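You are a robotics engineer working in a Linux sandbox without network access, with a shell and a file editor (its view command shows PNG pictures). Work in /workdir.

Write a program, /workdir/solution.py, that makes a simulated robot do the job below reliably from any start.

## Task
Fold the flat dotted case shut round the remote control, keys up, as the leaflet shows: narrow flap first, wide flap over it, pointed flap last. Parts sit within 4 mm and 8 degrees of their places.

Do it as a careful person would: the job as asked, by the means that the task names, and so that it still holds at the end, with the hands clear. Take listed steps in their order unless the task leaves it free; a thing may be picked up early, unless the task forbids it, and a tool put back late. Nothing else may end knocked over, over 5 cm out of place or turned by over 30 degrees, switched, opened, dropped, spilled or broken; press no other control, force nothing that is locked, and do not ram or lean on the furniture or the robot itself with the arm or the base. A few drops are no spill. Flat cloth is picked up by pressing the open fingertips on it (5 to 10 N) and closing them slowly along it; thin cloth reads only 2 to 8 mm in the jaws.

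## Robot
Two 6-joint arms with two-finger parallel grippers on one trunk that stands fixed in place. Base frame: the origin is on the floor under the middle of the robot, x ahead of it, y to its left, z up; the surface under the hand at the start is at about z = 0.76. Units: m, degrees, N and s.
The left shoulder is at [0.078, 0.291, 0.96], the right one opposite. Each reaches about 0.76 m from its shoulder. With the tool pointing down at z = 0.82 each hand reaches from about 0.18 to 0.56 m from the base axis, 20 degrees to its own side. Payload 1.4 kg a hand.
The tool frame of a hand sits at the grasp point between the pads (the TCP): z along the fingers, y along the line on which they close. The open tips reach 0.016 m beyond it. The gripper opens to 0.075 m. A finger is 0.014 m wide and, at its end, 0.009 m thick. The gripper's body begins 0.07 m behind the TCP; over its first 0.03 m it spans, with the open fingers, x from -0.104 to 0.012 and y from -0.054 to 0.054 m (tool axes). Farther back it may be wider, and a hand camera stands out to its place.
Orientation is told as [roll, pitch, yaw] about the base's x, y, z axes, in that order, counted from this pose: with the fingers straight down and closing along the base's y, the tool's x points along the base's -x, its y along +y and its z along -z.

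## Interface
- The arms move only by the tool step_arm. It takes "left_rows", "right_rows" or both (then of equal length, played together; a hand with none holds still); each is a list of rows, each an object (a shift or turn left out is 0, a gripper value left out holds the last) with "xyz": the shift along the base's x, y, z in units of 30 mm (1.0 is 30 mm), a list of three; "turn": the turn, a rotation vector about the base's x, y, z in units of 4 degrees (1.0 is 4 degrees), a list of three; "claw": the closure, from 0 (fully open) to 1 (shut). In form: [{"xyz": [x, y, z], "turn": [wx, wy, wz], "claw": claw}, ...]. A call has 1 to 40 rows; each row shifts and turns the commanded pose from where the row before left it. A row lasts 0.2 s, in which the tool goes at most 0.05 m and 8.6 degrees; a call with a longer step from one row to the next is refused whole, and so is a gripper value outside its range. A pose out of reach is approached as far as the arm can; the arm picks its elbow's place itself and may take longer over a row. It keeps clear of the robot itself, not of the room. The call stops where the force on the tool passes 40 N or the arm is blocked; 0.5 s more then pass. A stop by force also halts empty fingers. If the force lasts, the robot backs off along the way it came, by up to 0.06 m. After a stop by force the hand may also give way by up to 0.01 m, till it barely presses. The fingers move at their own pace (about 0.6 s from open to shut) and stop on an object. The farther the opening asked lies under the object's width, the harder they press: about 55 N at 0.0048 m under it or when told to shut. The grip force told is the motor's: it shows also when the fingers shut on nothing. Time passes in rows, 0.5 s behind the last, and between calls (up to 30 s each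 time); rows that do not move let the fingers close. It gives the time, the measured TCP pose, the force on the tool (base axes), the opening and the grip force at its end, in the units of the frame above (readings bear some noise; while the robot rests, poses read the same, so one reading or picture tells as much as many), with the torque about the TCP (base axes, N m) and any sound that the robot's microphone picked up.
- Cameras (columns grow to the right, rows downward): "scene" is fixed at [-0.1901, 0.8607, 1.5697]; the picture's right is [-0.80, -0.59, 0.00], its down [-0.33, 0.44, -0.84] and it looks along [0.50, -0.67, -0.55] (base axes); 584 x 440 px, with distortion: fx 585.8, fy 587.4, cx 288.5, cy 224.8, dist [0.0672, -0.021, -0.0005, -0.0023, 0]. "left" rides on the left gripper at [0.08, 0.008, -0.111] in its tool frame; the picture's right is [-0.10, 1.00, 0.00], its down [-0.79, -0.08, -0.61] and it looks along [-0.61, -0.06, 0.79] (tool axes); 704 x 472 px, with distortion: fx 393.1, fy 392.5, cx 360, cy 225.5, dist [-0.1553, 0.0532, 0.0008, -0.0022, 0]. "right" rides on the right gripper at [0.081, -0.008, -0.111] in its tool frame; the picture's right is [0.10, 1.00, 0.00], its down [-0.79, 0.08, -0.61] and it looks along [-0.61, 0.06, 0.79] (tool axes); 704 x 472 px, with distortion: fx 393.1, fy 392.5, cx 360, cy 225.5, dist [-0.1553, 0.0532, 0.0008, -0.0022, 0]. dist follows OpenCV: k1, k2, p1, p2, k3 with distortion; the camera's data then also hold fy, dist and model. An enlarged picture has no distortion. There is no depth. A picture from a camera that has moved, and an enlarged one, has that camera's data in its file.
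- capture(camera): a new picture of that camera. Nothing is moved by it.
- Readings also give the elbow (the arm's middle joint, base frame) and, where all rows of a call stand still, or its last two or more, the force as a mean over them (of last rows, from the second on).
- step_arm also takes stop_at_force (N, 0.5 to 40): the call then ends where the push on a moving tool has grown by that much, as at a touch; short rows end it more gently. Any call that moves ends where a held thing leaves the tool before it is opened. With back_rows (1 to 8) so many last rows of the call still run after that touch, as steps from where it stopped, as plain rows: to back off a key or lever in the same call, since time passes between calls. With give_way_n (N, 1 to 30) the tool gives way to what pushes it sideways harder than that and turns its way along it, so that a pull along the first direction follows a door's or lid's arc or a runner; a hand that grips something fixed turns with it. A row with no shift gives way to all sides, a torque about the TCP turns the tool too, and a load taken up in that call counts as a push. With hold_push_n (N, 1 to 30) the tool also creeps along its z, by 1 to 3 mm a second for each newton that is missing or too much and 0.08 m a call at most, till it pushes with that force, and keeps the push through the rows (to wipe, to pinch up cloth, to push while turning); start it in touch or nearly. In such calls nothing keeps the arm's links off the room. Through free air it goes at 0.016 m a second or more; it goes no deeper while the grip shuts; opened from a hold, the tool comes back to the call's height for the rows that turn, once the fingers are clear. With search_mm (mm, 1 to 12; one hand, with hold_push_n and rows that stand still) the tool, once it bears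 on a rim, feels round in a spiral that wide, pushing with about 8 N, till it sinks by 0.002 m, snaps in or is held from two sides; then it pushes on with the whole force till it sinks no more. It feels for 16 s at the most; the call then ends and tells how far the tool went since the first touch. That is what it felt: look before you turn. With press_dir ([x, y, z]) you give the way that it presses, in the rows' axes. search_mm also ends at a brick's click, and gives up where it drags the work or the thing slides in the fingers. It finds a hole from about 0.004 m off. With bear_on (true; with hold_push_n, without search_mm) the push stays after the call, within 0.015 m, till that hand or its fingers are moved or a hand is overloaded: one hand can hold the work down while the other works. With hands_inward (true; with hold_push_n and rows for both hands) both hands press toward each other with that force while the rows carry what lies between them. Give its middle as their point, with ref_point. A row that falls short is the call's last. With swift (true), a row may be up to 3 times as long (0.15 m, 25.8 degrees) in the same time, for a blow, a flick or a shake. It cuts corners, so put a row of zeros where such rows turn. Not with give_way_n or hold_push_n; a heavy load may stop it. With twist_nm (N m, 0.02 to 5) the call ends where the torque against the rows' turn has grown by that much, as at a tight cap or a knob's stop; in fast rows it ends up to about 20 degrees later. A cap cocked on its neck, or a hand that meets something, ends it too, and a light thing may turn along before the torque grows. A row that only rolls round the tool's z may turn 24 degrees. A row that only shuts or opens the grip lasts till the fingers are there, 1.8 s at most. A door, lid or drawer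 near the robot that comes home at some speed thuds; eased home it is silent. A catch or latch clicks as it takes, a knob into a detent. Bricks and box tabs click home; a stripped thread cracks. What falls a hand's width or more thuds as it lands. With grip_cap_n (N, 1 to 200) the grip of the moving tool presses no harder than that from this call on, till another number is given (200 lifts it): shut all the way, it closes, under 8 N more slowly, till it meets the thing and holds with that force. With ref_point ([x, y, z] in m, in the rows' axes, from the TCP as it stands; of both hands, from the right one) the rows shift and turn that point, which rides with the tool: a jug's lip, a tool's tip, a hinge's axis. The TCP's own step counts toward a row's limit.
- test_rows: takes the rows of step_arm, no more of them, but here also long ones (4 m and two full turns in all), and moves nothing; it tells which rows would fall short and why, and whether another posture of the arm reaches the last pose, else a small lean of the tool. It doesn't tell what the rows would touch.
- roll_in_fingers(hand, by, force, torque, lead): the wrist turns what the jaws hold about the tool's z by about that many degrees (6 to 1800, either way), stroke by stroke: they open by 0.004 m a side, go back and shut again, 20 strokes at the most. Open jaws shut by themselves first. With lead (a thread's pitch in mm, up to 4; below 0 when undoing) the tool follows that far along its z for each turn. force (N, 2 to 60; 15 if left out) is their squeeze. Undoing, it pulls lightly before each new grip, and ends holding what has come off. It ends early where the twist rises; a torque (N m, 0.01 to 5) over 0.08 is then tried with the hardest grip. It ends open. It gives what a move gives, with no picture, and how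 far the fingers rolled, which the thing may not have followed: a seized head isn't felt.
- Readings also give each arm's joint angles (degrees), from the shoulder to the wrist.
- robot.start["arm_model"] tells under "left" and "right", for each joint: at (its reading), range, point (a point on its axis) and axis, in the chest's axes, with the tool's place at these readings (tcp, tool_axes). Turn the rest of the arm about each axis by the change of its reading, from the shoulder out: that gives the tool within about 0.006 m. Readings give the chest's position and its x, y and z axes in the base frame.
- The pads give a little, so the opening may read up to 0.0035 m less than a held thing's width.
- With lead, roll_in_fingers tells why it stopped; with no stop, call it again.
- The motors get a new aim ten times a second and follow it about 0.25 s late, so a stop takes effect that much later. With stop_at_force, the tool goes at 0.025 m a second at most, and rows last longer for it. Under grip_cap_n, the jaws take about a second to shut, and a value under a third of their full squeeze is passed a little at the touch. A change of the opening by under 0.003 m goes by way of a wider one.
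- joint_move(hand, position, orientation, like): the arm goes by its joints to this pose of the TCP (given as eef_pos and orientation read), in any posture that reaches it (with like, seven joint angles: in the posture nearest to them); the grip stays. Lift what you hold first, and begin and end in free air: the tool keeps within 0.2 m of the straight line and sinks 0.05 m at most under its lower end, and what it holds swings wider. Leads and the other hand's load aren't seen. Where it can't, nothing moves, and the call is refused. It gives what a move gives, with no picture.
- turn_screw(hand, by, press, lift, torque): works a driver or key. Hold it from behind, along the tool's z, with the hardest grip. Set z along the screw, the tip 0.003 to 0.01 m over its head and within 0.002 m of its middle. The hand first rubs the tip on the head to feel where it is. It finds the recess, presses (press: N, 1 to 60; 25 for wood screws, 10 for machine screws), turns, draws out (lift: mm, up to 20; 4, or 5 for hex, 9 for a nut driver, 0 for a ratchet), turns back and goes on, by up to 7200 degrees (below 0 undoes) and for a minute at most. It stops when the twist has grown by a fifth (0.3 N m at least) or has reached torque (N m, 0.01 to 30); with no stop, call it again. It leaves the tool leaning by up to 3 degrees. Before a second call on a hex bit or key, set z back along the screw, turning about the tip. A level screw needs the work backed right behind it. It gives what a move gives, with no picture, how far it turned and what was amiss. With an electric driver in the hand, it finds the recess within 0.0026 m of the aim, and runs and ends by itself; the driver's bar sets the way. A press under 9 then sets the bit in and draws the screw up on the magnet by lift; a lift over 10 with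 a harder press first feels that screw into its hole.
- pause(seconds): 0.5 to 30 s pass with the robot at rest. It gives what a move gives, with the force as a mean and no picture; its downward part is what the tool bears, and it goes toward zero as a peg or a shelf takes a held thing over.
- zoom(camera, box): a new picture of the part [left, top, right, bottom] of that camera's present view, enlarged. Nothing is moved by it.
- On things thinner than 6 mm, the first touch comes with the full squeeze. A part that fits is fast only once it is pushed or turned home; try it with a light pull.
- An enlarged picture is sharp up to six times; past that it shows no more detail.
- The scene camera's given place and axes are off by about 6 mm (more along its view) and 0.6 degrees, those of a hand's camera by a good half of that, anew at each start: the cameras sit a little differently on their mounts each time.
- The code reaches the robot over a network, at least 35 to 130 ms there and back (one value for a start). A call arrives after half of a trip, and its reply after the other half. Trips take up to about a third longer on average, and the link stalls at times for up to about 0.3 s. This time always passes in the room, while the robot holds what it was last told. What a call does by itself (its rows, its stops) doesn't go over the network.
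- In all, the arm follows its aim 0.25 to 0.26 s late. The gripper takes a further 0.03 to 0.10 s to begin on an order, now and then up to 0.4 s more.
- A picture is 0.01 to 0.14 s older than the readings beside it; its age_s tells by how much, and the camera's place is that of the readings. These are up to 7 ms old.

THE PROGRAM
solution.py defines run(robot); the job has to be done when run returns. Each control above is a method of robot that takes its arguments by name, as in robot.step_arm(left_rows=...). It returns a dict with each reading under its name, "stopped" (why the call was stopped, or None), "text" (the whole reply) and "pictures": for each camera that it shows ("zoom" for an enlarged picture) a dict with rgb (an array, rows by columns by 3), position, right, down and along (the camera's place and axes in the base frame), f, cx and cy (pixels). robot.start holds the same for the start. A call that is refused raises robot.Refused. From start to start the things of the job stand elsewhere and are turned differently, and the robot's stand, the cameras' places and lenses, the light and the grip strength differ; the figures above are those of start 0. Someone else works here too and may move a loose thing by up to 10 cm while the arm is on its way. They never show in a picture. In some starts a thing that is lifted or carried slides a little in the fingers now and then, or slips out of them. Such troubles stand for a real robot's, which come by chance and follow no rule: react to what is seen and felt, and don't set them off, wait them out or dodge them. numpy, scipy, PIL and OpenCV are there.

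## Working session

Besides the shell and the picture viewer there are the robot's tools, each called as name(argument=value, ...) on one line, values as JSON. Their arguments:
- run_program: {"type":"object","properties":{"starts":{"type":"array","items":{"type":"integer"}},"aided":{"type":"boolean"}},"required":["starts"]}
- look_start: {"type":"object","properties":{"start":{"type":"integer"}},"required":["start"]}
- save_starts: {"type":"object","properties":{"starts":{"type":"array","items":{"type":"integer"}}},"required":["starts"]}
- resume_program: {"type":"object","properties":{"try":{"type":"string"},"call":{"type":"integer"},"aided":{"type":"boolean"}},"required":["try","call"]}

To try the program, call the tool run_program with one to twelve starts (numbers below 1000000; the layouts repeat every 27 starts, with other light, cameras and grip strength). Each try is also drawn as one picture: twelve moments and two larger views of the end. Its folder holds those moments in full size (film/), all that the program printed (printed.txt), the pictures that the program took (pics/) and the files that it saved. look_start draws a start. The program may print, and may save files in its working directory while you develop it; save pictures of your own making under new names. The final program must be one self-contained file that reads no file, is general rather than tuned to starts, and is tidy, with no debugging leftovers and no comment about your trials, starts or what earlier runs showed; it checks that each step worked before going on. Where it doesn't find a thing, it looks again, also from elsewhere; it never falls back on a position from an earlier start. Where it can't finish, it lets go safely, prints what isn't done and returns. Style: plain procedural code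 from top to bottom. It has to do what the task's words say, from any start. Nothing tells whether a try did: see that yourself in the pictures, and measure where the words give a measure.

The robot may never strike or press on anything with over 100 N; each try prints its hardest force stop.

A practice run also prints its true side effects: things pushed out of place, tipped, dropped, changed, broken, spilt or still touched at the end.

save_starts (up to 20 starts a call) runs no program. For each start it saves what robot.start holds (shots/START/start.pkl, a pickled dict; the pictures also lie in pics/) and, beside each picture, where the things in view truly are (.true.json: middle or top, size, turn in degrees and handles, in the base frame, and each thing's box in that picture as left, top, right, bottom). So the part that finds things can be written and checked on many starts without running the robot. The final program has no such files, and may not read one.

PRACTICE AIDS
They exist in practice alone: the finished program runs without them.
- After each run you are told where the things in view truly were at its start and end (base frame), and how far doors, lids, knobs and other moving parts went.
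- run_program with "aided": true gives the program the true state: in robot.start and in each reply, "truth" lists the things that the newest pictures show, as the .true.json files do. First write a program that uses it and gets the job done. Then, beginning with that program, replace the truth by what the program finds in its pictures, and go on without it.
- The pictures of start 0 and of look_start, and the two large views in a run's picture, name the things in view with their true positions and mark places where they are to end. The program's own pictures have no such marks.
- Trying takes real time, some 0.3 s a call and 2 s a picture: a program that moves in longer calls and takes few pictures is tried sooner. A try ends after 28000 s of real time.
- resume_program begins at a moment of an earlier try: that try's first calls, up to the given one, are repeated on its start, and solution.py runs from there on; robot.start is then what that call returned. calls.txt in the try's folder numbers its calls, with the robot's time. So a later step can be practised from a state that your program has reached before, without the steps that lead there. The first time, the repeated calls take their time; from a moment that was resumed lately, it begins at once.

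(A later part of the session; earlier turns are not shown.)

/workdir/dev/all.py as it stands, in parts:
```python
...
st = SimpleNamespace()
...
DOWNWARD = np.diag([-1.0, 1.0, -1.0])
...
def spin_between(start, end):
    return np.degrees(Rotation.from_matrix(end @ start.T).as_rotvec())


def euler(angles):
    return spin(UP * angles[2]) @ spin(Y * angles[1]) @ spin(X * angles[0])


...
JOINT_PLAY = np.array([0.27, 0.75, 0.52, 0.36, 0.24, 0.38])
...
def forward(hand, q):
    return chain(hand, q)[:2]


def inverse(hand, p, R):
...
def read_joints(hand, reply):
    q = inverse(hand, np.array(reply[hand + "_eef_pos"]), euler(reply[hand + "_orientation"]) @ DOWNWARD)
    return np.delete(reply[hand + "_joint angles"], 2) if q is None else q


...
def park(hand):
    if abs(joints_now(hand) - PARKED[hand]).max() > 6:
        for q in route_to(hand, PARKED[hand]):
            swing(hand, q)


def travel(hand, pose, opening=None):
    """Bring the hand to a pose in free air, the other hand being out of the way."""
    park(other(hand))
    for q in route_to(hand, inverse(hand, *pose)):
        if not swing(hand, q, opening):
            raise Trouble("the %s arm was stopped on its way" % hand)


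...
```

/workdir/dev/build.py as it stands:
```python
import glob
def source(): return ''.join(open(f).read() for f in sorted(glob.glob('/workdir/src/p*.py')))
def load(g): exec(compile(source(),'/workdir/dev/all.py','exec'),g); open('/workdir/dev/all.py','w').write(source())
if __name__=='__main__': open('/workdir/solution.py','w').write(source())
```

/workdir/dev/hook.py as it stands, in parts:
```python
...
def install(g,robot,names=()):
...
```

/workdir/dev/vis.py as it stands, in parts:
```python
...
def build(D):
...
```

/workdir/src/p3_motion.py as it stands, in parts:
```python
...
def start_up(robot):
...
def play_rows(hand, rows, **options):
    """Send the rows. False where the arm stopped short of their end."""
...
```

run_program(starts=[23], aided=true)

```text
start 23: the program ran to its end; ended at 227 s after 112 calls; force stops 0; side effects: none; picture: runs/016_start23/film.png
truly, at the start (base frame, m): red dotted remote case middle [0.462, 0.016, 0.762], turned -120.0 degrees; remote control middle [0.442, -0.285, 0.769], turned -177.0 degrees; remote case pointed flap middle [0.389, -0.11, 0.78], turned to 14.0 degrees (shut 90.0, open 0.0); remote case head end middle [0.408, -0.078, 0.765], turned to 13.5 degrees (shut 90.0, open 0.0); remote case narrow flap middle [0.402, 0.051, 0.777], turned to 13.9 degrees (shut 90.0, open 0.0); remote case narrow side middle [0.429, 0.035, 0.764], turned to 13.1 degrees (shut 90.0, open 0.0); remote case wide side middle [0.497, -0.005, 0.765], turned to 12.7 degrees (shut 90.0, open 0.0); remote case wide flap middle [0.53, -0.024, 0.78], turned to 13.9 degrees (shut 90.0, open 0.0); remote case short end middle [0.516, 0.108, 0.765], turned to 14.0 degrees (shut 90.0, open 0.0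); yellow striped lining middle [0.07, -0.464, 0.78]; pressing board middle [0.069, -0.458, 0.768], turned -135.0 degrees
truly, at the end (base frame, m): red dotted remote case middle [0.401, -0.058, 0.762], turned -139.0 degrees; remote control middle [0.401, -0.058, 0.772], turned -49.0 degrees; remote case wide flap middle [0.423, -0.083, 0.815], turned to 21.1 degrees (shut 90.0, open 0.0); remote case narrow flap middle [0.383, -0.038, 0.805], turned to 36.7 degrees (shut 90.0, open 0.0); remote case head end middle [0.319, -0.129, 0.765], turned to 10.2 degrees (shut 90.0, open 0.0); remote case pointed flap middle [0.29, -0.154, 0.777], turned to 13.3 degrees (shut 90.0, open 0.0); remote case wide side middle [0.421, -0.081, 0.775], turned to 72.5 degrees (shut 90.0, open 0.0); remote case narrow side middle [0.381, -0.035, 0.773], turned to 72.6 degrees (shut 90.0, open 0.0); remote case short end middle [0.482, 0.012, 0.765], turned to 13.8 degrees (shut 90.0, open 0.0); leaflet middle [0.735, -0.08, 0.893], turned -130.0 degrees
truly, parts that move: remote case pointed flap turns from 90 (shut) to 0 (open) degrees: 14 at the start, 13.3 to 14 on the way, 13.3 at the end; remote case head end turns from 90 (shut) to 0 (open) degrees: 13.5 at the start, 10.2 to 13.5 on the way, 10.2 at the end; remote case narrow flap turns from 90 (shut) to 0 (open) degrees: 13.9 at the start, 13.7 to 54.8 on the way, 36.7 at the end; remote case narrow side turns from 90 (shut) to 0 (open) degrees: 13.1 at the start, 9.7 to 72.6 on the way, 72.6 at the end; remote case wide side turns from 90 (shut) to 0 (open) degrees: 12.7 at the start, 6 to 72.7 on the way, 72.5 at the end; remote case wide flap turns from 90 (shut) to 0 (open) degrees: 13.9 at the start, 13.2 to 56.9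 on the way, 21.1 at the end; remote case short end turns from 90 (shut) to 0 (open) degrees: 14 at the start, 13.8 to 14 on the way, 13.8 at the end; sewing machine turns from 0 (shut) to 48 (open) degrees: -0 at the start, -0 to -0 on the way, -0 at the end
```

```bash
/workdir/dev/L
```

```text
/workdir/runs/016_start23
no leaflet
acquire left 0.87 173
#5 look l 0.91 n204 E 13 14 13 13 13 13 14 c 457,16,-120 r 269.0,135.2,-0.0,32.6 | T 13 14 13 14 14 14 14 c 462,16,762,-120,t0 r 271,133,1,33,t0
#7 look l 0.96 n163 E 13 14 13 13 13 13 14 c 456,17,-120 r 269.3,137.7,-0.0,32.8 | T 13 14 13 14 14 14 14 c 462,16,762,-120,t0 r 271,133,1,33,t0
#9 look l 0.90 n196 E 13 14 13 13 13 13 14 c 457,17,-120 r 269.3,138.1,-0.0,32.9 | T 13 14 13 14 14 14 14 c 462,16,762,-120,t0 r 271,133,1,33,t0
acquire right 0.9 184
#14 look r 0.96 n170 E 13 14 13 13 14 13 14 c 465,28,-118 r 287.1,127.7,-0.1,31.3 | T 13 14 13 14 14 14 14 c 462,16,762,-120,t0 r 271,133,1,33,t0
#16 look r 0.96 n225 E 13 14 13 13 14 13 14 c 465,28,-118 r 287.1,128.1,-0.1,31.3 | T 13 14 13 14 14 14 14 c 462,16,762,-120,t0 r 271,133,1,33,t0
#18 look r 0.86 n212 E 13 14 13 14 14 13 14 c 465,28,-118 r 285.7,129.2,-0.1,31.5 | T 13 14 13 14 14 14 14 c 462,16,762,-120,t0 r 271,133,1,33,t0
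#18 > drag -140 
   plan drag: right ease 1.17 cost 0.20 q [ 36.  48.  70.  62.  90. -26.]
  #19 r 11 T 13 14 13 14 14 14 14 c 462,16,762,-120,t0 r 271,133,1,33,t0 F [-1. -1.  0.] w 75.0
  #20 r 10 T 13 14 13 14 14 14 14 c 462,16,762,-120,t0 r 271,133,1,33,t0 F [0. 0. 1.] w 75.0
  #21 r 2 T 13 14 13 14 14 14 14 c 462,16,762,-120,t0 r 271,133,1,33,t0 F [-0. -1. -1.] w 75.0
  #22 r 2 T 13 14 13 14 14 14 14 c 462,16,762,-120,t0 r 271,133,1,33,t0 F [-2.  0. -1.] w 75.0
  #23 r 2 T 13 14 13 14 14 14 14 c 462,16,762,-120,t0 r 271,133,1,33,t0 F [0. 1. 0.] w 75.0
  #24 r 2 T 13 14 13 14 14 14 14 c 462,16,762,-120,t0 r 271,133,1,33,t0 F [ 0.  1. -0.] w 75.0
  #25 r 5 T 13 14 12 14 14 12 14 c 463,16,762,-120,t0 r 271,132,1,33,t0 F [0. 1. 1.] w 56.6
  #26 r 19 T 13 14 10 14 14 12 14 c 402,-59,762,-141,t0 r 111,201,1,54,t0 F [-0.  0. -0.] w 56.6
  #27 r 2 T 13 14 10 14 14 11 14 c 402,-59,762,-141,t0 r 111,201,1,54,t0 F [ 0. -0. -0.] w 74.6
  #28 r 7 T 13 14 10 14 14 11 14 c 402,-59,762,-141,t0 r 111,201,1,54,t0 F [ 1. -0. -0.] w 74.6
  #29 r 5 T 13 14 10 14 14 11 14 c 402,-59,762,-141,t0 r 111,201,1,54,t0 F [ 0.  1. -0.] w 74.6
#30 look r 0.91 n170 E 13 13 10 14 14 13 14 c 407,-50,-139 r 127.8,200.5,-0.1,52.1 | T 13 14 10 14 14 11 14 c 402,-59,762,-141,t0 r 111,201,1,54,t0
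#30 > put_remote 
  #31 r 8 T 13 14 10 14 14 11 14 c 402,-59,762,-141,t0 r 111,201,1,54,t0 F [-0.  0.  0.] w 74.6
acquire right 0.9 37
  #33 r 11 T 13 14 10 14 14 11 14 c 402,-59,762,-141,t0 r 111,201,1,54,t0 F [0. 0. 0.] w 74.6
acquire right 0.88 45
  #35 r 19 T 13 14 10 14 14 11 14 c 402,-59,762,-141,t0 r 111,201,1,54,t0 F [-1. -1. -1.] w 74.6
acquire right 0.72 31
   plan remote: right ease 0.80 cost 0.00 q [-3. 33. 94. 53. 90. 82.]
  #37 r 8 T 13 14 10 14 14 11 14 c 402,-59,762,-141,t0 r 111,201,1,54,t0 F [ 0. -0.  0.] w 74.6
#38 look r 0.91 n40 E 13 13 10 14 14 13 14 c 407,-50,-139 r 114.9,201.4,-0.2,53.7 | T 13 14 10 14 14 11 14 c 402,-59,762,-141,t0 r 111,201,1,54,t0
  #39 r 9 T 13 14 10 14 14 11 14 c 402,-59,762,-141,t0 r 111,201,1,54,t0 F [-0.  0.  1.] w 74.6
  #40 r 2 T 13 14 10 14 14 11 14 c 402,-59,762,-141,t0 r 111,201,1,54,t0 F [-1. -1.  0.] w 74.6
  #41 r 2 T 13 14 10 14 14 11 14 c 402,-59,762,-141,t0 r 111,201,1,54,t0 F [ 1.  0. -1.] w 74.6
  #42 r 5 T 13 14 10 14 14 11 14 c 402,-59,762,-141,t0 r 112,200,1,54,t0 F [-0. -0.  0.] w 45.1
  #43 r 8 T 13 14 10 14 14 11 14 c 402,-59,762,-141,t0 r 113,200,68,54,t1 F [-0. -0. -1.] w 45.1
  #44 r 28 T 13 14 10 14 14 11 14 c 402,-59,762,-141,t0 r -2,3,73,0,t0 F [-1. -0. -0.] w 45.1
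  #45 r 10 T 13 14 10 14 14 11 14 c 402,-59,762,-141,t0 r -2,3,14,0,t0 F [-0. -1. -0.] w 45.1
  #46 r 2 T 13 14 10 14 14 11 14 c 402,-59,762,-141,t0 r -2,3,15,0,t0 F [ 1.  0. -1.] w 45.1
  #47 r 2 T 13 14 10 14 14 11 14 c 402,-59,762,-141,t0 r 2,2,14,0,t1 F [ 1.  0. -0.] w 45.1
  #48 r 2 T 13 14 10 14 14 11 14 c 402,-59,762,-141,t0 r -5,3,18,0,t1 F [-0.  0. -1.] w 45.1
  #49 r 2 T 13 14 10 14 14 11 14 c 402,-59,762,-141,t0 r -3,3,18,0,t0 F [-0.  1. -0.] w 45.1
#50 look r 0.99 n75 E 13 13 10 14 14 13 14 c 406,-50,-139 r -0.4,2.6,15.7,-0.4 | T 13 14 10 14 14 11 14 c 402,-59,762,-141,t0 r -3,3,18,0,t0
  #51 r 5 T 13 14 10 14 14 11 14 c 402,-59,762,-141,t0 r 1,1,8,0,t0 F [-1. -0. -0.] w 45.1
  #52 r 2 T 13 14 10 14 14 11 14 c 402,-59,762,-141,t0 r -1,1,7,1,t0 F [ 0. -0. -2.] w 45.1
  #53 r 2 T 13 14 10 14 14 11 14 c 402,-59,762,-141,t0 r -1,-1,6,1,t0 F [ 2.  1. -1.] w 45.1
  #54 r 2 T 13 14 10 14 14 11 14 c 402,-59,762,-141,t0 r -1,-1,6,1,t0 F [ 1. -0. -2.] w 45.1
  #55 r 2 T 13 14 10 14 14 11 14 c 402,-59,762,-141,t0 r 1,-1,7,0,t0 F [ 1.  0. -2.] w 45.1
  #56 r 4 T 13 14 10 14 14 11 14 c 402,-59,762,-141,t0 r 0,-1,5,0,t0 F [-0. -1. -0.] w 45.1
  #57 r 2 T 13 14 10 14 14 11 14 c 402,-59,762,-141,t0 r 0,-1,4,0,t0 F [-1. -0.  1.] w 56.7
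  #58 r 7 T 13 14 10 14 14 11 14 c 402,-59,762,-141,t0 r 0,-1,4,0,t0 F [ 1. -0. -1.] w 56.7
  #59 r 9 T 13 14 10 14 14 11 14 c 402,-59,762,-141,t0 r 0,-1,4,0,t0 F [ 2. -0.  0.] w 75.1
#60 look r 0.92 n173 E 13 14 9 14 14 12 14 c 407,-51,-139 r -1.0,-1.6,3.1,0.3 | T 13 14 10 14 14 11 14 c 402,-59,762,-141,t0 r 0,-1,4,0,t0
saved state at call 60
#60 > scoop 2 
   plan lift the narrow flap: left ease 1.61 cost 0.19 q [ 51.  14. 129.   9.  91. -88.]
  #61 r 12 T 13 14 10 14 14 11 14 c 402,-59,762,-141,t0 r 0,-1,4,0,t0 F [ 1. -0. -1.] w 75.1
  #62 l 26 T 13 14 10 14 14 11 14 c 402,-59,762,-141,t0 r 0,-1,4,0,t0 F [0. 0. 0.] w 23.9
#63 look l 0.95 n138 E 12 15 8 14 14 11 14 c 406,-51,-139 r -0.3,-1.1,3.9,0.3 | T 13 14 10 14 14 11 14 c 402,-59,762,-141,t0 r 0,-1,4,0,t0
  #64 l 9 T 13 15 10 14 14 11 14 c 402,-59,762,-141,t0 r 0,0,4,0,t0 F [-1.  0.  1.] w 23.9
  #65 l 2 T 13 15 10 14 14 11 14 c 402,-59,762,-141,t0 r 0,0,4,0,t0 F [-0.  0.  1.] w 23.9
  #66 l 2 T 13 15 10 14 14 11 14 c 402,-59,762,-141,t0 r 0,0,4,0,t0 F [ 0. -1. -0.] w 23.9
  #67 l 2 T 13 15 10 14 14 11 14 c 402,-59,762,-141,t0 r 0,0,4,0,t0 F [ 0.  1. -0.] w 23.9
  #68 l 2 T 13 15 10 14 14 11 14 c 402,-59,762,-141,t0 r 0,0,4,0,t0 F [ 0. -0.  0.] w 23.9
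  #69 l 16 T 13 52 9 14 14 11 14 c 402,-59,762,-141,t0 r 0,0,4,0,t0 F [-1.  2. -0.] w 23.9
  #70 l 9 T 13 52 9 14 14 11 14 c 402,-59,762,-141,t0 r 0,0,4,0,t0 F [ 1. -2. -0.] w 23.9
  #71 l 16 T 13 52 9 14 14 11 14 c 402,-59,762,-141,t0 r 0,0,4,0,t0 F [-1.  1. -0.] w 74.6
#72 look l 0.94 n183 E 11 53 9 13 14 11 14 c 407,-50,-139 r 0.2,-0.8,3.9,0.0 | T 13 52 9 14 14 11 14 c 402,-59,762,-141,t0 r 0,0,4,0,t0
#72 > carry 2 90 110 
   plan raise the narrow flap: right ease 1.73 cost 0.40 q [ 57.  44.  78.  53. 117.  11.]
  #73 l 14 T 13 52 9 14 14 11 14 c 402,-59,762,-141,t0 r 0,0,4,0,t0 F [ 0.  0. -1.] w 74.6
  #74 r 17 T 13 52 9 14 14 11 14 c 402,-59,762,-141,t0 r 0,0,4,0,t0 F [ 0. -2.  0.] w 18.5
  #75 r 8 T 13 52 9 14 14 11 14 c 402,-59,762,-141,t0 r 0,0,4,0,t0 F [-0.  1. -0.] w 18.5
  #76 r 2 T 13 52 9 14 14 11 14 c 402,-59,762,-141,t0 r 0,0,4,0,t0 F [-0. -0.  1.] w 18.5
  #77 r 2 T 13 52 9 14 14 11 14 c 402,-59,762,-141,t0 r 0,0,4,0,t0 F [-1. -0.  1.] w 18.5
  #78 r 2 T 13 52 9 14 14 11 14 c 402,-59,762,-141,t0 r 0,0,4,0,t0 F [-0. -1. -0.] w 18.5
  #79 r 2 T 13 52 9 14 14 11 14 c 402,-59,762,-141,t0 r 0,0,4,0,t0 F [ 0.  0. -0.] w 18.5
  #80 r 5 T 10 55 9 14 14 11 14 c 402,-58,762,-140,t0 r 1,-1,4,0,t0 F [ 0. -0.  0.] w 3.2
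  #81 r 22 T 70 36 7 13 14 11 14 c 406,-63,763,-140,t3 r 1,1,5,0,t3 F [-1.  0. -1.] w 3.2
  #82 r 2 T 70 36 7 13 14 11 14 c 406,-63,763,-140,t3 r 1,1,5,0,t3 F [-1. -1. -0.] w 3.2
  #83 r 2 T 72 36 7 13 14 11 14 c 407,-64,762,-140,t1 r 1,-1,5,0,t1 F [-0. -0.  0.] w 3.2
  #84 r 2 T 72 36 7 13 14 11 14 c 407,-64,762,-140,t1 r 1,-1,5,0,t1 F [-0. -0.  0.] w 3.2
  #85 r 2 T 72 36 7 13 14 11 14 c 407,-64,762,-140,t1 r 0,0,5,0,t1 F [ 1.  0. -0.] w 3.2
  #86 r 2 T 72 36 6 13 14 11 14 c 407,-64,762,-140,t0 r 1,-1,4,0,t0 F [ 2.  0. -1.] w 14.2
  #87 r 7 T 72 36 6 13 14 11 14 c 407,-64,762,-140,t0 r 1,-1,4,0,t0 F [ 1.  0. -0.] w 14.2
  #88 r 7 T 72 36 6 13 14 11 14 c 407,-64,762,-140,t0 r 1,-1,4,0,t0 F [ 2.  2. -1.] w 75.4
#89 look r 0.83 n171 E 73 34 6 12 13 10 14 c 409,-54,-138 r -0.3,-0.9,3.9,0.1 | T 72 36 6 13 14 11 14 c 407,-64,762,-140,t0 r 1,-1,4,0,t0
#89 > scoop 4 
   plan lift the wide flap: right ease 1.92 cost 0.50 q [ 10.  48.  73.  51.  55. -23.]
  #90 r 8 T 72 36 6 13 14 11 14 c 407,-64,762,-140,t0 r 1,-1,4,0,t0 F [ 0. -1.  2.] w 24.0
#91 look r 0.84 n114 E 73 34 6 13 14 10 14 c 409,-55,-138 r -0.3,-0.8,3.8,0.0 | T 72 36 6 13 14 11 14 c 407,-64,762,-140,t0 r 1,-1,4,0,t0
  #92 r 10 T 72 36 6 13 14 11 14 c 407,-64,762,-140,t0 r 1,-1,4,0,t0 F [ 1.  1. -1.] w 24.0
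  #93 r 2 T 72 36 6 13 14 11 14 c 407,-64,762,-140,t0 r 1,-1,4,0,t0 F [1. 0. 0.] w 24.0
  #94 r 2 T 72 36 6 13 14 11 14 c 407,-64,762,-140,t0 r 1,-1,4,0,t0 F [-1. -0.  0.] w 24.0
  #95 r 17 T 72 36 6 56 14 11 14 c 406,-64,762,-139,t0 r 0,0,4,0,t0 F [ 1.  1. -0.] w 24.0
  #96 r 8 T 72 36 7 57 14 11 14 c 406,-64,762,-139,t0 r 0,0,4,0,t0 F [-1. -0. -0.] w 24.0
  #97 r 12 T 72 36 7 57 14 11 14 c 406,-64,762,-139,t0 r 0,0,4,0,t0 F [ 0. -0.  0.] w 75.0
#98 look r 0.82 n195 E 73 35 6 58 14 10 13 c 408,-53,-138 r -0.4,-0.3,3.8,0.1 | T 72 36 7 57 14 11 14 c 406,-64,762,-139,t0 r 0,0,4,0,t0
#98 > carry 4 90 95 
   plan raise the wide flap: right ease 2.10 cost 0.48 q [ 13.  43.  78.  48.  56. -21.]
  #99 r 12 T 72 36 7 57 14 11 14 c 406,-64,762,-139,t0 r 0,0,4,0,t0 F [-2. -1.  0.] w 18.3
  #100 r 8 T 72 36 7 57 14 11 14 c 406,-64,762,-139,t0 r 0,0,4,0,t0 F [ 0.  0. -1.] w 18.3
  #101 r 2 T 72 36 7 57 14 11 14 c 406,-64,762,-139,t0 r 0,0,4,0,t0 F [ 0.  0. -0.] w 18.3
  #102 r 2 T 72 36 7 57 14 11 14 c 406,-64,762,-139,t0 r 0,0,4,0,t0 F [ 1.  0. -1.] w 18.3
  #103 r 5 T 72 36 7 56 14 11 14 c 405,-63,762,-139,t0 r 0,0,4,0,t0 F [-0. -0. -0.] w 2.5
  #104 r 24 T 72 36 70 24 14 11 13 c 402,-59,763,-140,t2 r 0,0,5,0,t2 F [0. 0. 0.] w 2.5
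  #105 r 2 T 72 36 71 23 14 10 13 c 402,-59,763,-140,t2 r 0,0,5,0,t2 F [ 1. -0.  0.] w 2.5
  #106 r 2 T 72 36 72 22 14 10 13 c 402,-58,763,-140,t2 r 1,-1,5,0,t2 F [ 0.  0. -1.] w 2.5
  #107 r 2 T 72 36 72 21 14 10 13 c 401,-57,764,-139,t3 r 0,0,6,0,t3 F [ 1.  0. -0.] w 2.5
  #108 r 2 T 72 36 73 21 14 10 13 c 401,-58,763,-139,t2 r 0,0,5,0,t2 F [-1. -2. -0.] w 2.5
  #109 r 2 T 73 37 72 21 14 10 13 c 401,-58,762,-139,t0 r 0,0,4,0,t0 F [-1. -0.  1.] w 14.5
  #110 r 8 T 73 37 72 21 14 10 13 c 401,-58,762,-139,t0 r 0,0,4,0,t0 F [ 1.  0. -2.] w 14.5
  #111 r 5 T 73 37 72 21 14 10 13 c 401,-58,762,-139,t0 r 0,0,4,0,t0 F [ 1. -0.  1.] w 75.1
#112 look r 0.91 n158 E 73 36 73 20 13 10 14 c 403,-49,-138 r -0.1,1.1,3.9,-0.2 | T 73 37 72 21 14 10 13 c 401,-58,762,-139,t0 r 0,0,4,0,t0
saved state2 at call 112
```

```bash
cd /workdir && cat > solution.py <<'E'
import sys,pickle; sys.path.insert(0,'/workdir/dev')
import build,hook
build.load(globals()); exec(open('/workdir/dev/exp.py').read())
def run(robot):
    spy=hook.install(globals(),robot,[])
    start_up(spy); np.set_printoptions(precision=2)
    h='right'; park('left'); arm=st.arm[h]
    pose=(np.array([.41,-.05,.86]),euler([0,0,40])@DOWNWARD); travel(h,pose); q0=inverse(h,*pose)
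    arm.lead*=0; qc=q0.copy(); rng=np.random.default_rng(0); D=[]
    def to(q,n=2):
        p,R=forward(h,q); shift,turn=p-arm.command[0],spin_between(arm.command[1],R); arm.command=p,R
        play_rows(h,[{"xyz": list(shift / n / 0.03), "turn": list(turn / n / 4)}]*n); m=read_joints(h,st.reply); D.append((q-q0,m-q0,st.reply['time_s'])); spy.log(q-q0,m-q0,m-q)
    s=np.array([1,1,-1,1,1,1])
    for a in [0,1,2,2,2,2.1,2.2,2.3,2.4,2.2,2,1.8,1.6,1.4,1.2,1,.8,.6,.4,.2,0,0,0,0.5,1,1.2,1.4,1.6,1.8,2,0,2,0,2,-2,-2,2,2]: to(q0+s*a)
    for n in(1,4,16):
        to(q0-s*2,n); to(q0+s*2,n)
    spy.pause(seconds=20); to(q0+s*2)
E
```

```text
(no output)
```

run_program(starts=[23], aided=true)

```text
start 23: the program ran to its end; ended at 75 s after 48 calls; force stops 0; side effects: none; picture: runs/017_start23/film.png
truly, at the start (base frame, m): red dotted remote case middle [0.462, 0.016, 0.762], turned -120.0 degrees; remote control middle [0.442, -0.285, 0.769], turned -177.0 degrees; remote case pointed flap middle [0.389, -0.11, 0.78], turned to 14.0 degrees (shut 90.0, open 0.0); remote case head end middle [0.408, -0.078, 0.765], turned to 13.5 degrees (shut 90.0, open 0.0); remote case narrow flap middle [0.402, 0.051, 0.777], turned to 13.9 degrees (shut 90.0, open 0.0); remote case narrow side middle [0.429, 0.035, 0.764], turned to 13.1 degrees (shut 90.0, open 0.0); remote case wide side middle [0.497, -0.005, 0.765], turned to 12.7 degrees (shut 90.0, open 0.0); remote case wide flap middle [0.53, -0.024, 0.78], turned to 13.9 degrees (shut 90.0, open 0.0); remote case short end middle [0.516, 0.108, 0.765], turned to 14.0 degrees (shut 90.0, open 0.0); yellow striped lining middle [0.07, -0.464, 0.78]; pressing board middle [0.069, -0.458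, 0.768], turned -135.0 degrees
truly, at the end (base frame, m): red dotted remote case middle [0.462, 0.016, 0.762], turned -120.0 degrees; remote control middle [0.442, -0.285, 0.769], turned -177.0 degrees; remote case head end middle [0.408, -0.078, 0.765], turned to 13.5 degrees (shut 90.0, open 0.0); remote case pointed flap middle [0.389, -0.11, 0.78], turned to 14.0 degrees (shut 90.0, open 0.0); remote case narrow flap middle [0.402, 0.051, 0.777], turned to 13.9 degrees (shut 90.0, open 0.0); remote case narrow side middle [0.429, 0.035, 0.764], turned to 13.1 degrees (shut 90.0, open 0.0); remote case wide side middle [0.497, -0.005, 0.765], turned to 12.7 degrees (shut 90.0, open 0.0); remote case wide flap middle [0.53, -0.024, 0.78], turned to 13.9 degrees (shut 90.0, open 0.0); remote case short end middle [0.516, 0.108, 0.765], turned to 14.0 degrees (shut 90.0, open 0.0); leaflet middle [0.734, -0.079, 0.893], turned -130.0 degrees
truly, parts that move: remote case pointed flap turns from 90 (shut) to 0 (open) degrees: 14 at the start, 14 to 14 on the way, 14 at the end; remote case head end turns from 90 (shut) to 0 (open) degrees: 13.5 at the start, 13.5 to 13.5 on the way, 13.5 at the end; remote case narrow flap turns from 90 (shut) to 0 (open) degrees: 13.9 at the start, 13.9 to 13.9 on the way, 13.9 at the end; remote case narrow side turns from 90 (shut) to 0 (open) degrees: 13.1 at the start, 13.1 to 13.1 on the way, 13.1 at the end; remote case wide side turns from 90 (shut) to 0 (open) degrees: 12.7 at the start, 12.7 to 12.7 on the way, 12.7 at the end; remote case wide flap turns from 90 (shut) to 0 (open) degrees: 13.9 at the start, 13.9 to 13.9 on the way, 13.9 at the end; remote case short end turns from 90 (shut) to 0 (open) degrees: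 14 at the start, 14 to 14 on the way, 14 at the end
```

```bash
/workdir/dev/L | sed 's/\[\([^ ]* *[^ ]*\)[^]]*\]/\1/' 
```

```text
/workdir/runs/017_start23
0. 0. [-0.11 -0.39  0.1  -0.21  0.06 -0.01] [-0.11 -0.39  0.1  -0.21  0.06 -0.01]
 1. [ 0.8   0.57 -1.13  1.12  0.73  0.7 ] [-0.2  -0.43 -0.13  0.12 -0.27 -0.3 ]
 2. [ 1.92  0.89 -1.08  1.42  1.75  1.62] [-0.08 -1.11  0.92 -0.58 -0.25 -0.38]
 2. [ 1.95  0.88 -1.06  1.41  1.76  1.55] [-0.05 -1.12  0.94 -0.59 -0.24 -0.45]
 2. [ 1.95  0.88 -1.05  1.39  1.76  1.55] [-0.05 -1.12  0.95 -0.61 -0.24 -0.45]
 2.1 [ 2.    1.62 -2.08  2.29  1.97  2.  ] [-0.1  -0.48  0.02  0.19 -0.13 -0.1 ]
 2.2 [ 2.    1.5  -1.89  2.12  1.96  2.  ] [-0.2  -0.7   0.31 -0.08 -0.24 -0.2 ]
 2.3 [ 2.01  1.52 -1.93  2.14  1.96  2.01] [-0.29 -0.78  0.37 -0.16 -0.34 -0.29]
 2.4 [ 2.06  1.67 -2.11  2.27  1.96  2.06] [-0.34 -0.73  0.29 -0.13 -0.44 -0.34]
 2.2 [ 2.13  1.69 -2.19  2.34  1.96  2.13] [-0.07 -0.51  0.01  0.14 -0.24 -0.07]
 2. [ 2.02  1.83 -2.53  2.44  1.96  2.12] [ 0.02 -0.17 -0.53  0.44 -0.04  0.12]
 1.8 [ 1.89  1.72 -2.01  1.72  1.85  2.09] [ 0.09 -0.08 -0.21 -0.08  0.05  0.29]
 1.6 [ 1.85  1.69 -1.95  1.7   1.85  2.05] [ 0.25  0.09 -0.35  0.1   0.25  0.45]
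 1.4 [ 1.63  1.77 -2.09  1.76  1.36  1.83] [ 0.23  0.37 -0.69  0.36 -0.04  0.43]
 1.2 [ 1.47  1.74 -2.    1.71  1.36  1.57] [ 0.27  0.54 -0.8   0.51  0.16  0.37]
 1. [ 1.2   1.72 -1.84  1.67  1.17  1.4 ] [ 0.2   0.72 -0.84  0.67  0.17  0.4 ]
 0.8 [ 1.16  1.69 -1.8   1.66  1.17  1.36] [ 0.36  0.89 -1.    0.86  0.37  0.56]
 0.6 [ 0.87  1.49 -1.18  1.05  0.87  1.27] [ 0.27  0.89 -0.58  0.45  0.27  0.67]
 0.4 [ 0.72  1.5  -1.18  1.14  0.88  1.02] [ 0.32  1.1  -0.78  0.74  0.48  0.62]
 0.2 [ 0.54  1.45 -1.07  0.99  0.58  0.54] [ 0.34  1.25 -0.87  0.79  0.38  0.34]
0. 0. [0.29 0.69 0.03 0.16 0.26 0.39] [0.29 0.69 0.03 0.16 0.26 0.39]
0. 0. [0.29 0.69 0.01 0.18 0.26 0.39] [0.29 0.69 0.01 0.18 0.26 0.39]
0. 0. [ 0.29  0.71 -0.03  0.2   0.26  0.39] [ 0.29  0.71 -0.03  0.2   0.26  0.39]
 0.5 [ 0.52  0.7  -0.01  0.28  0.46  0.53] [ 0.02  0.2   0.49 -0.22 -0.04  0.03]
 1. [ 0.98  0.75 -0.08  0.48  0.87  0.78] [-0.02 -0.25  0.92 -0.52 -0.13 -0.22]
 1.2 [ 1.21  0.73 -0.67  1.18  1.07  0.91] [ 0.01 -0.47  0.53 -0.02 -0.13 -0.29]
 1.4 [ 1.3   0.83 -1.02  1.34  1.06  1.  ] [-0.1  -0.57  0.38 -0.06 -0.34 -0.4 ]
 1.6 [ 1.49  0.95 -1.35  1.74  1.56  1.49] [-0.11 -0.65  0.25  0.14 -0.04 -0.11]
 1.8 [ 1.59  0.87 -1.24  1.6   1.55  1.69] [-0.21 -0.93  0.56 -0.2  -0.25 -0.11]
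 2. [ 1.83  1.41 -1.87  2.28  1.78  1.73] [-0.17 -0.59  0.13  0.28 -0.22 -0.27]
0. 0. [0.08 0.62 0.25 0.01 0.26 0.18] [0.08 0.62 0.25 0.01 0.26 0.18]
 2. [ 1.72  1.15 -1.52  1.9   1.77  1.62] [-0.28 -0.85  0.48 -0.1  -0.23 -0.38]
0. 0. [ 0.17  0.75 -0.07  0.2   0.36  0.17] [ 0.17  0.75 -0.07  0.2   0.36  0.17]
 2. [ 1.76  1.05 -1.59  1.57  1.74  1.66] [-0.24 -0.95  0.41 -0.43 -0.26 -0.34]
-2. -2. [-1.95 -0.92  1.42 -1.41 -1.9  -1.85] [ 0.05  1.08 -0.58  0.59  0.1   0.15]
-2. -2. [-1.96 -0.95  1.51 -1.48 -1.8  -1.76] [ 0.04  1.05 -0.49  0.52  0.2   0.24]
 2. [ 1.71  1.1  -1.49  1.73  1.66  1.71] [-0.29 -0.9   0.51 -0.27 -0.34 -0.29]
 2. [ 1.75  1.13 -1.57  1.77  1.65  1.75] [-0.25 -0.87  0.43 -0.23 -0.35 -0.25]
-2. -2. [-1.86 -1.39  2.27 -2.   -1.82 -1.76] [0.14 0.61 0.27 0.   0.18 0.24]
 2. [ 1.87  0.66 -1.39  1.77  1.74  1.87] [-0.13 -1.34  0.61 -0.23 -0.26 -0.13]
-2. -2. [-1.79 -0.91  1.62 -1.55 -1.79 -1.49] [ 0.21  1.09 -0.38  0.45  0.21  0.51]
 2. [ 1.76  1.06 -1.22  1.49  1.56  1.56] [-0.24 -0.94  0.78 -0.51 -0.44 -0.44]
-2. -2. [-1.64 -1.22  2.   -1.64 -1.49 -1.34] [0.36 0.78 0.   0.36 0.51 0.66]
 2. [ 1.74  1.11 -1.41  1.74  1.76  1.64] [-0.26 -0.89  0.59 -0.26 -0.24 -0.36]
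 2. [ 1.82  1.32 -1.8   1.91  1.76  1.62] [-0.18 -0.68  0.2  -0.09 -0.24 -0.38]
```

```bash
cd /workdir && cat > solution.py <<'E'
import sys,pickle; sys.path.insert(0,'/workdir/dev')
import build,hook
build.load(globals()); exec(open('/workdir/dev/exp.py').read())
def run(robot):
    spy=hook.install(globals(),robot,[])
    start_up(spy); np.set_printoptions(precision=2); rng=np.random.default_rng(0); D=[]
    h='right'; park('left'); arm=st.arm[h]
    pose=(np.array([.41,-.05,.87]),euler([0,0,40])@DOWNWARD); travel(h,pose)
    def to(q,n=2,hold=0):
        p,R=forward(h,q); shift,turn=p-arm.command[0],spin_between(arm.command[1],R); arm.command=p,R
        play_rows(h,[{"xyz": list(shift / n / 0.03), "turn": list(turn / n / 4)}]*n+[{}]*hold); return read_joints(h,st.reply)
    m=read_joints(h,st.reply)
    for k in range(64):
        pol=k%4; P=pose[0]+rng.uniform(-1,1,3)*0.025; qd=inverse(h,P,pose[1]); qc=qd+np.sign(qd-m)*JOINT_PLAY*(abs(qd-m)>0.1); m0=m; m=to(qc,6)
        D.append((pol,0,qd,qc,m0,m,forward(h,m)[0]-P))
        for i in range(4):
            d=qd-m
            if pol==0: qc=qc+d
            if pol==1: qc=qd+np.sign(d)*JOINT_PLAY*0.8*(abs(d)>0.1)
            if pol==2: qc=qd+np.sign(d)*JOINT_PLAY*0.5*(abs(d)>0.1)
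            if pol==3: qc=qd+np.clip(d*2.5,-JOINT_PLAY,JOINT_PLAY)
            m0=m; m=to(qc,3); D.append((pol,i+1,qd,qc,m0,m,forward(h,m)[0]-P))
    pickle.dump(D,open('D.pkl','wb'))
E
cat > dev/t13.py <<'E'
import pickle,glob,numpy as np
np.set_printoptions(precision=2,suppress=True,linewidth=200)
for f in sorted(glob.glob('runs/018*/D.pkl')):
  D=pickle.load(open(f,'rb'))
  for pol in range(4):
    print(pol,[np.sqrt((np.array([d[6] for d in D if d[0]==pol and d[1]==i])**2).mean(0))*1000 for i in range(5)])
  for j in(0,1,2):
    a=np.array([(d[3][j]-d[4][j],d[5][j]-d[4][j]) for d in D if d[1]>0]); o=[]
    for lo in np.arange(-1.6,1.6,.2):
        s=a[(a[:,0]>=lo)&(a[:,0]<lo+.2),1]
        if len(s)>2: o.append(f'{lo+.1:.1f}:{s.mean():.2f}~{s.std():.2f}')
    print(j,' '.join(o))
  a=np.array([(np.sign(d[3]-d[4]),d[5]-d[3],abs(d[3]-d[4])>1.5) for d in D if d[1]==0])
  for s in(1,-1): print(s,[(round(a[m,1,j].mean(),2),round(a[m,1,j].std(),2)) for j in(0,1,2,3,5) for m in[(a[:,0,j]==s)&(a[:,2,j]>0)]])
E
```

```text
(no output)
```

run_program(starts=[23])

```text
start 23: the program ran to its end; ended at 422 s after 322 calls; force stops 0; side effects: none; picture: runs/018_start23/film.png
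truly, at the start (base frame, m): red dotted remote case middle [0.462, 0.016, 0.762], turned -120.0 degrees; remote control middle [0.442, -0.285, 0.769], turned -177.0 degrees; remote case pointed flap middle [0.389, -0.11, 0.78], turned to 14.0 degrees (shut 90.0, open 0.0); remote case head end middle [0.408, -0.078, 0.765], turned to 13.5 degrees (shut 90.0, open 0.0); remote case narrow flap middle [0.402, 0.051, 0.777], turned to 13.9 degrees (shut 90.0, open 0.0); remote case narrow side middle [0.429, 0.035, 0.764], turned to 13.1 degrees (shut 90.0, open 0.0); remote case wide side middle [0.497, -0.005, 0.765], turned to 12.7 degrees (shut 90.0, open 0.0); remote case wide flap middle [0.53, -0.024, 0.78], turned to 13.9 degrees (shut 90.0, open 0.0); remote case short end middle [0.516, 0.108, 0.765], turned to 14.0 degrees (shut 90.0, open 0.0); yellow striped lining middle [0.07, -0.464, 0.78]; pressing board middle [0.069, -0.458, 0.768], turned -135.0 degrees
truly, at the end (base frame, m): red dotted remote case middle [0.462, 0.016, 0.762], turned -120.0 degrees; remote control middle [0.442, -0.285, 0.769], turned -177.0 degrees; remote case pointed flap middle [0.389, -0.11, 0.78], turned to 14.0 degrees (shut 90.0, open 0.0); remote case head end middle [0.408, -0.078, 0.765], turned to 13.5 degrees (shut 90.0, open 0.0); remote case narrow side middle [0.429, 0.035, 0.764], turned to 13.1 degrees (shut 90.0, open 0.0); remote case narrow flap middle [0.402, 0.051, 0.777], turned to 13.9 degrees (shut 90.0, open 0.0); remote case wide side middle [0.497, -0.005, 0.765], turned to 12.7 degrees (shut 90.0, open 0.0); remote case wide flap middle [0.53, -0.024, 0.78], turned to 13.9 degrees (shut 90.0, open 0.0); remote case short end middle [0.516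, 0.108, 0.765], turned to 14.0 degrees (shut 90.0, open 0.0); leaflet middle [0.734, -0.079, 0.893], turned -130.0 degrees
truly, parts that move: remote case pointed flap turns from 90 (shut) to 0 (open) degrees: 14 at the start, 14 to 14 on the way, 14 at the end; remote case head end turns from 90 (shut) to 0 (open) degrees: 13.5 at the start, 13.5 to 13.5 on the way, 13.5 at the end; remote case narrow flap turns from 90 (shut) to 0 (open) degrees: 13.9 at the start, 13.9 to 13.9 on the way, 13.9 at the end; remote case narrow side turns from 90 (shut) to 0 (open) degrees: 13.1 at the start, 13.1 to 13.1 on the way, 13.1 at the end; remote case wide side turns from 90 (shut) to 0 (open) degrees: 12.7 at the start, 12.7 to 12.7 on the way, 12.7 at the end; remote case wide flap turns from 90 (shut) to 0 (open) degrees: 13.9 at the start, 13.9 to 13.9 on the way, 13.9 at the end; remote case short end turns from 90 (shut) to 0 (open) degrees: 14 at the start, 14 to 14 on the way, 14 at the end
```

```bash
cd /workdir; python3 dev/t13.py | sed 's/np.float64//g; s/array//g'
```

```text
0 [([1.28, 0.75, 2.18]), ([1.11, 0.64, 1.91]), ([0.86, 0.75, 2.21]), ([0.81, 0.63, 2.  ]), ([0.76, 0.58, 2.44])]
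1 [([1.54, 1.32, 2.36]), ([1.03, 0.82, 1.66]), ([0.87, 0.73, 1.57]), ([1.01, 0.72, 1.55]), ([0.85, 0.53, 1.38])]
2 [([1.74, 1.39, 1.86]), ([0.97, 0.82, 1.62]), ([0.82, 0.89, 1.6 ]), ([0.73, 0.75, 1.56]), ([0.78, 0.75, 1.51])]
3 [([1.41, 1.01, 2.66]), ([0.94, 0.74, 1.64]), ([1.02, 0.85, 2.76]), ([0.81, 0.77, 1.79]), ([1.25, 0.79, 2.37])]
0 -0.5:-0.18~0.10 -0.3:-0.09~0.10 -0.1:-0.02~0.08 0.1:0.06~0.07 0.3:0.18~0.07 0.5:0.22~0.05
1 -0.9:-0.31~0.11 -0.7:-0.14~0.13 -0.5:-0.03~0.10 -0.3:-0.08~0.10 -0.1:0.01~0.10 0.1:-0.01~0.11 0.3:-0.02~0.08 0.5:0.04~0.09 0.7:0.04~0.10 0.9:0.06~0.12 1.1:0.09~0.17 1.3:0.23~0.15 1.5:0.58~0.16
2 -1.5:-0.24~0.51 -1.3:-0.30~0.35 -1.1:-0.18~0.47 -0.9:-0.06~0.33 -0.7:-0.01~0.24 -0.5:0.01~0.23 -0.3:0.29~0.40 -0.1:0.15~0.23 0.1:0.18~0.29 0.3:0.23~0.14 0.5:0.34~0.35 0.7:0.66~0.31 0.9:1.10~0.37
1 [((-0.13), (0.12)), ((-1.29), (0.46)), ((0.26), (0.5)), ((-1.03), (0.6)), ((-0.3), (0.17))]
-1 [((0.25), (0.11)), ((0.77), (0.25)), ((1.54), (1.01)), ((-0.23), (0.39)), ((0.44), (0.16))]
```

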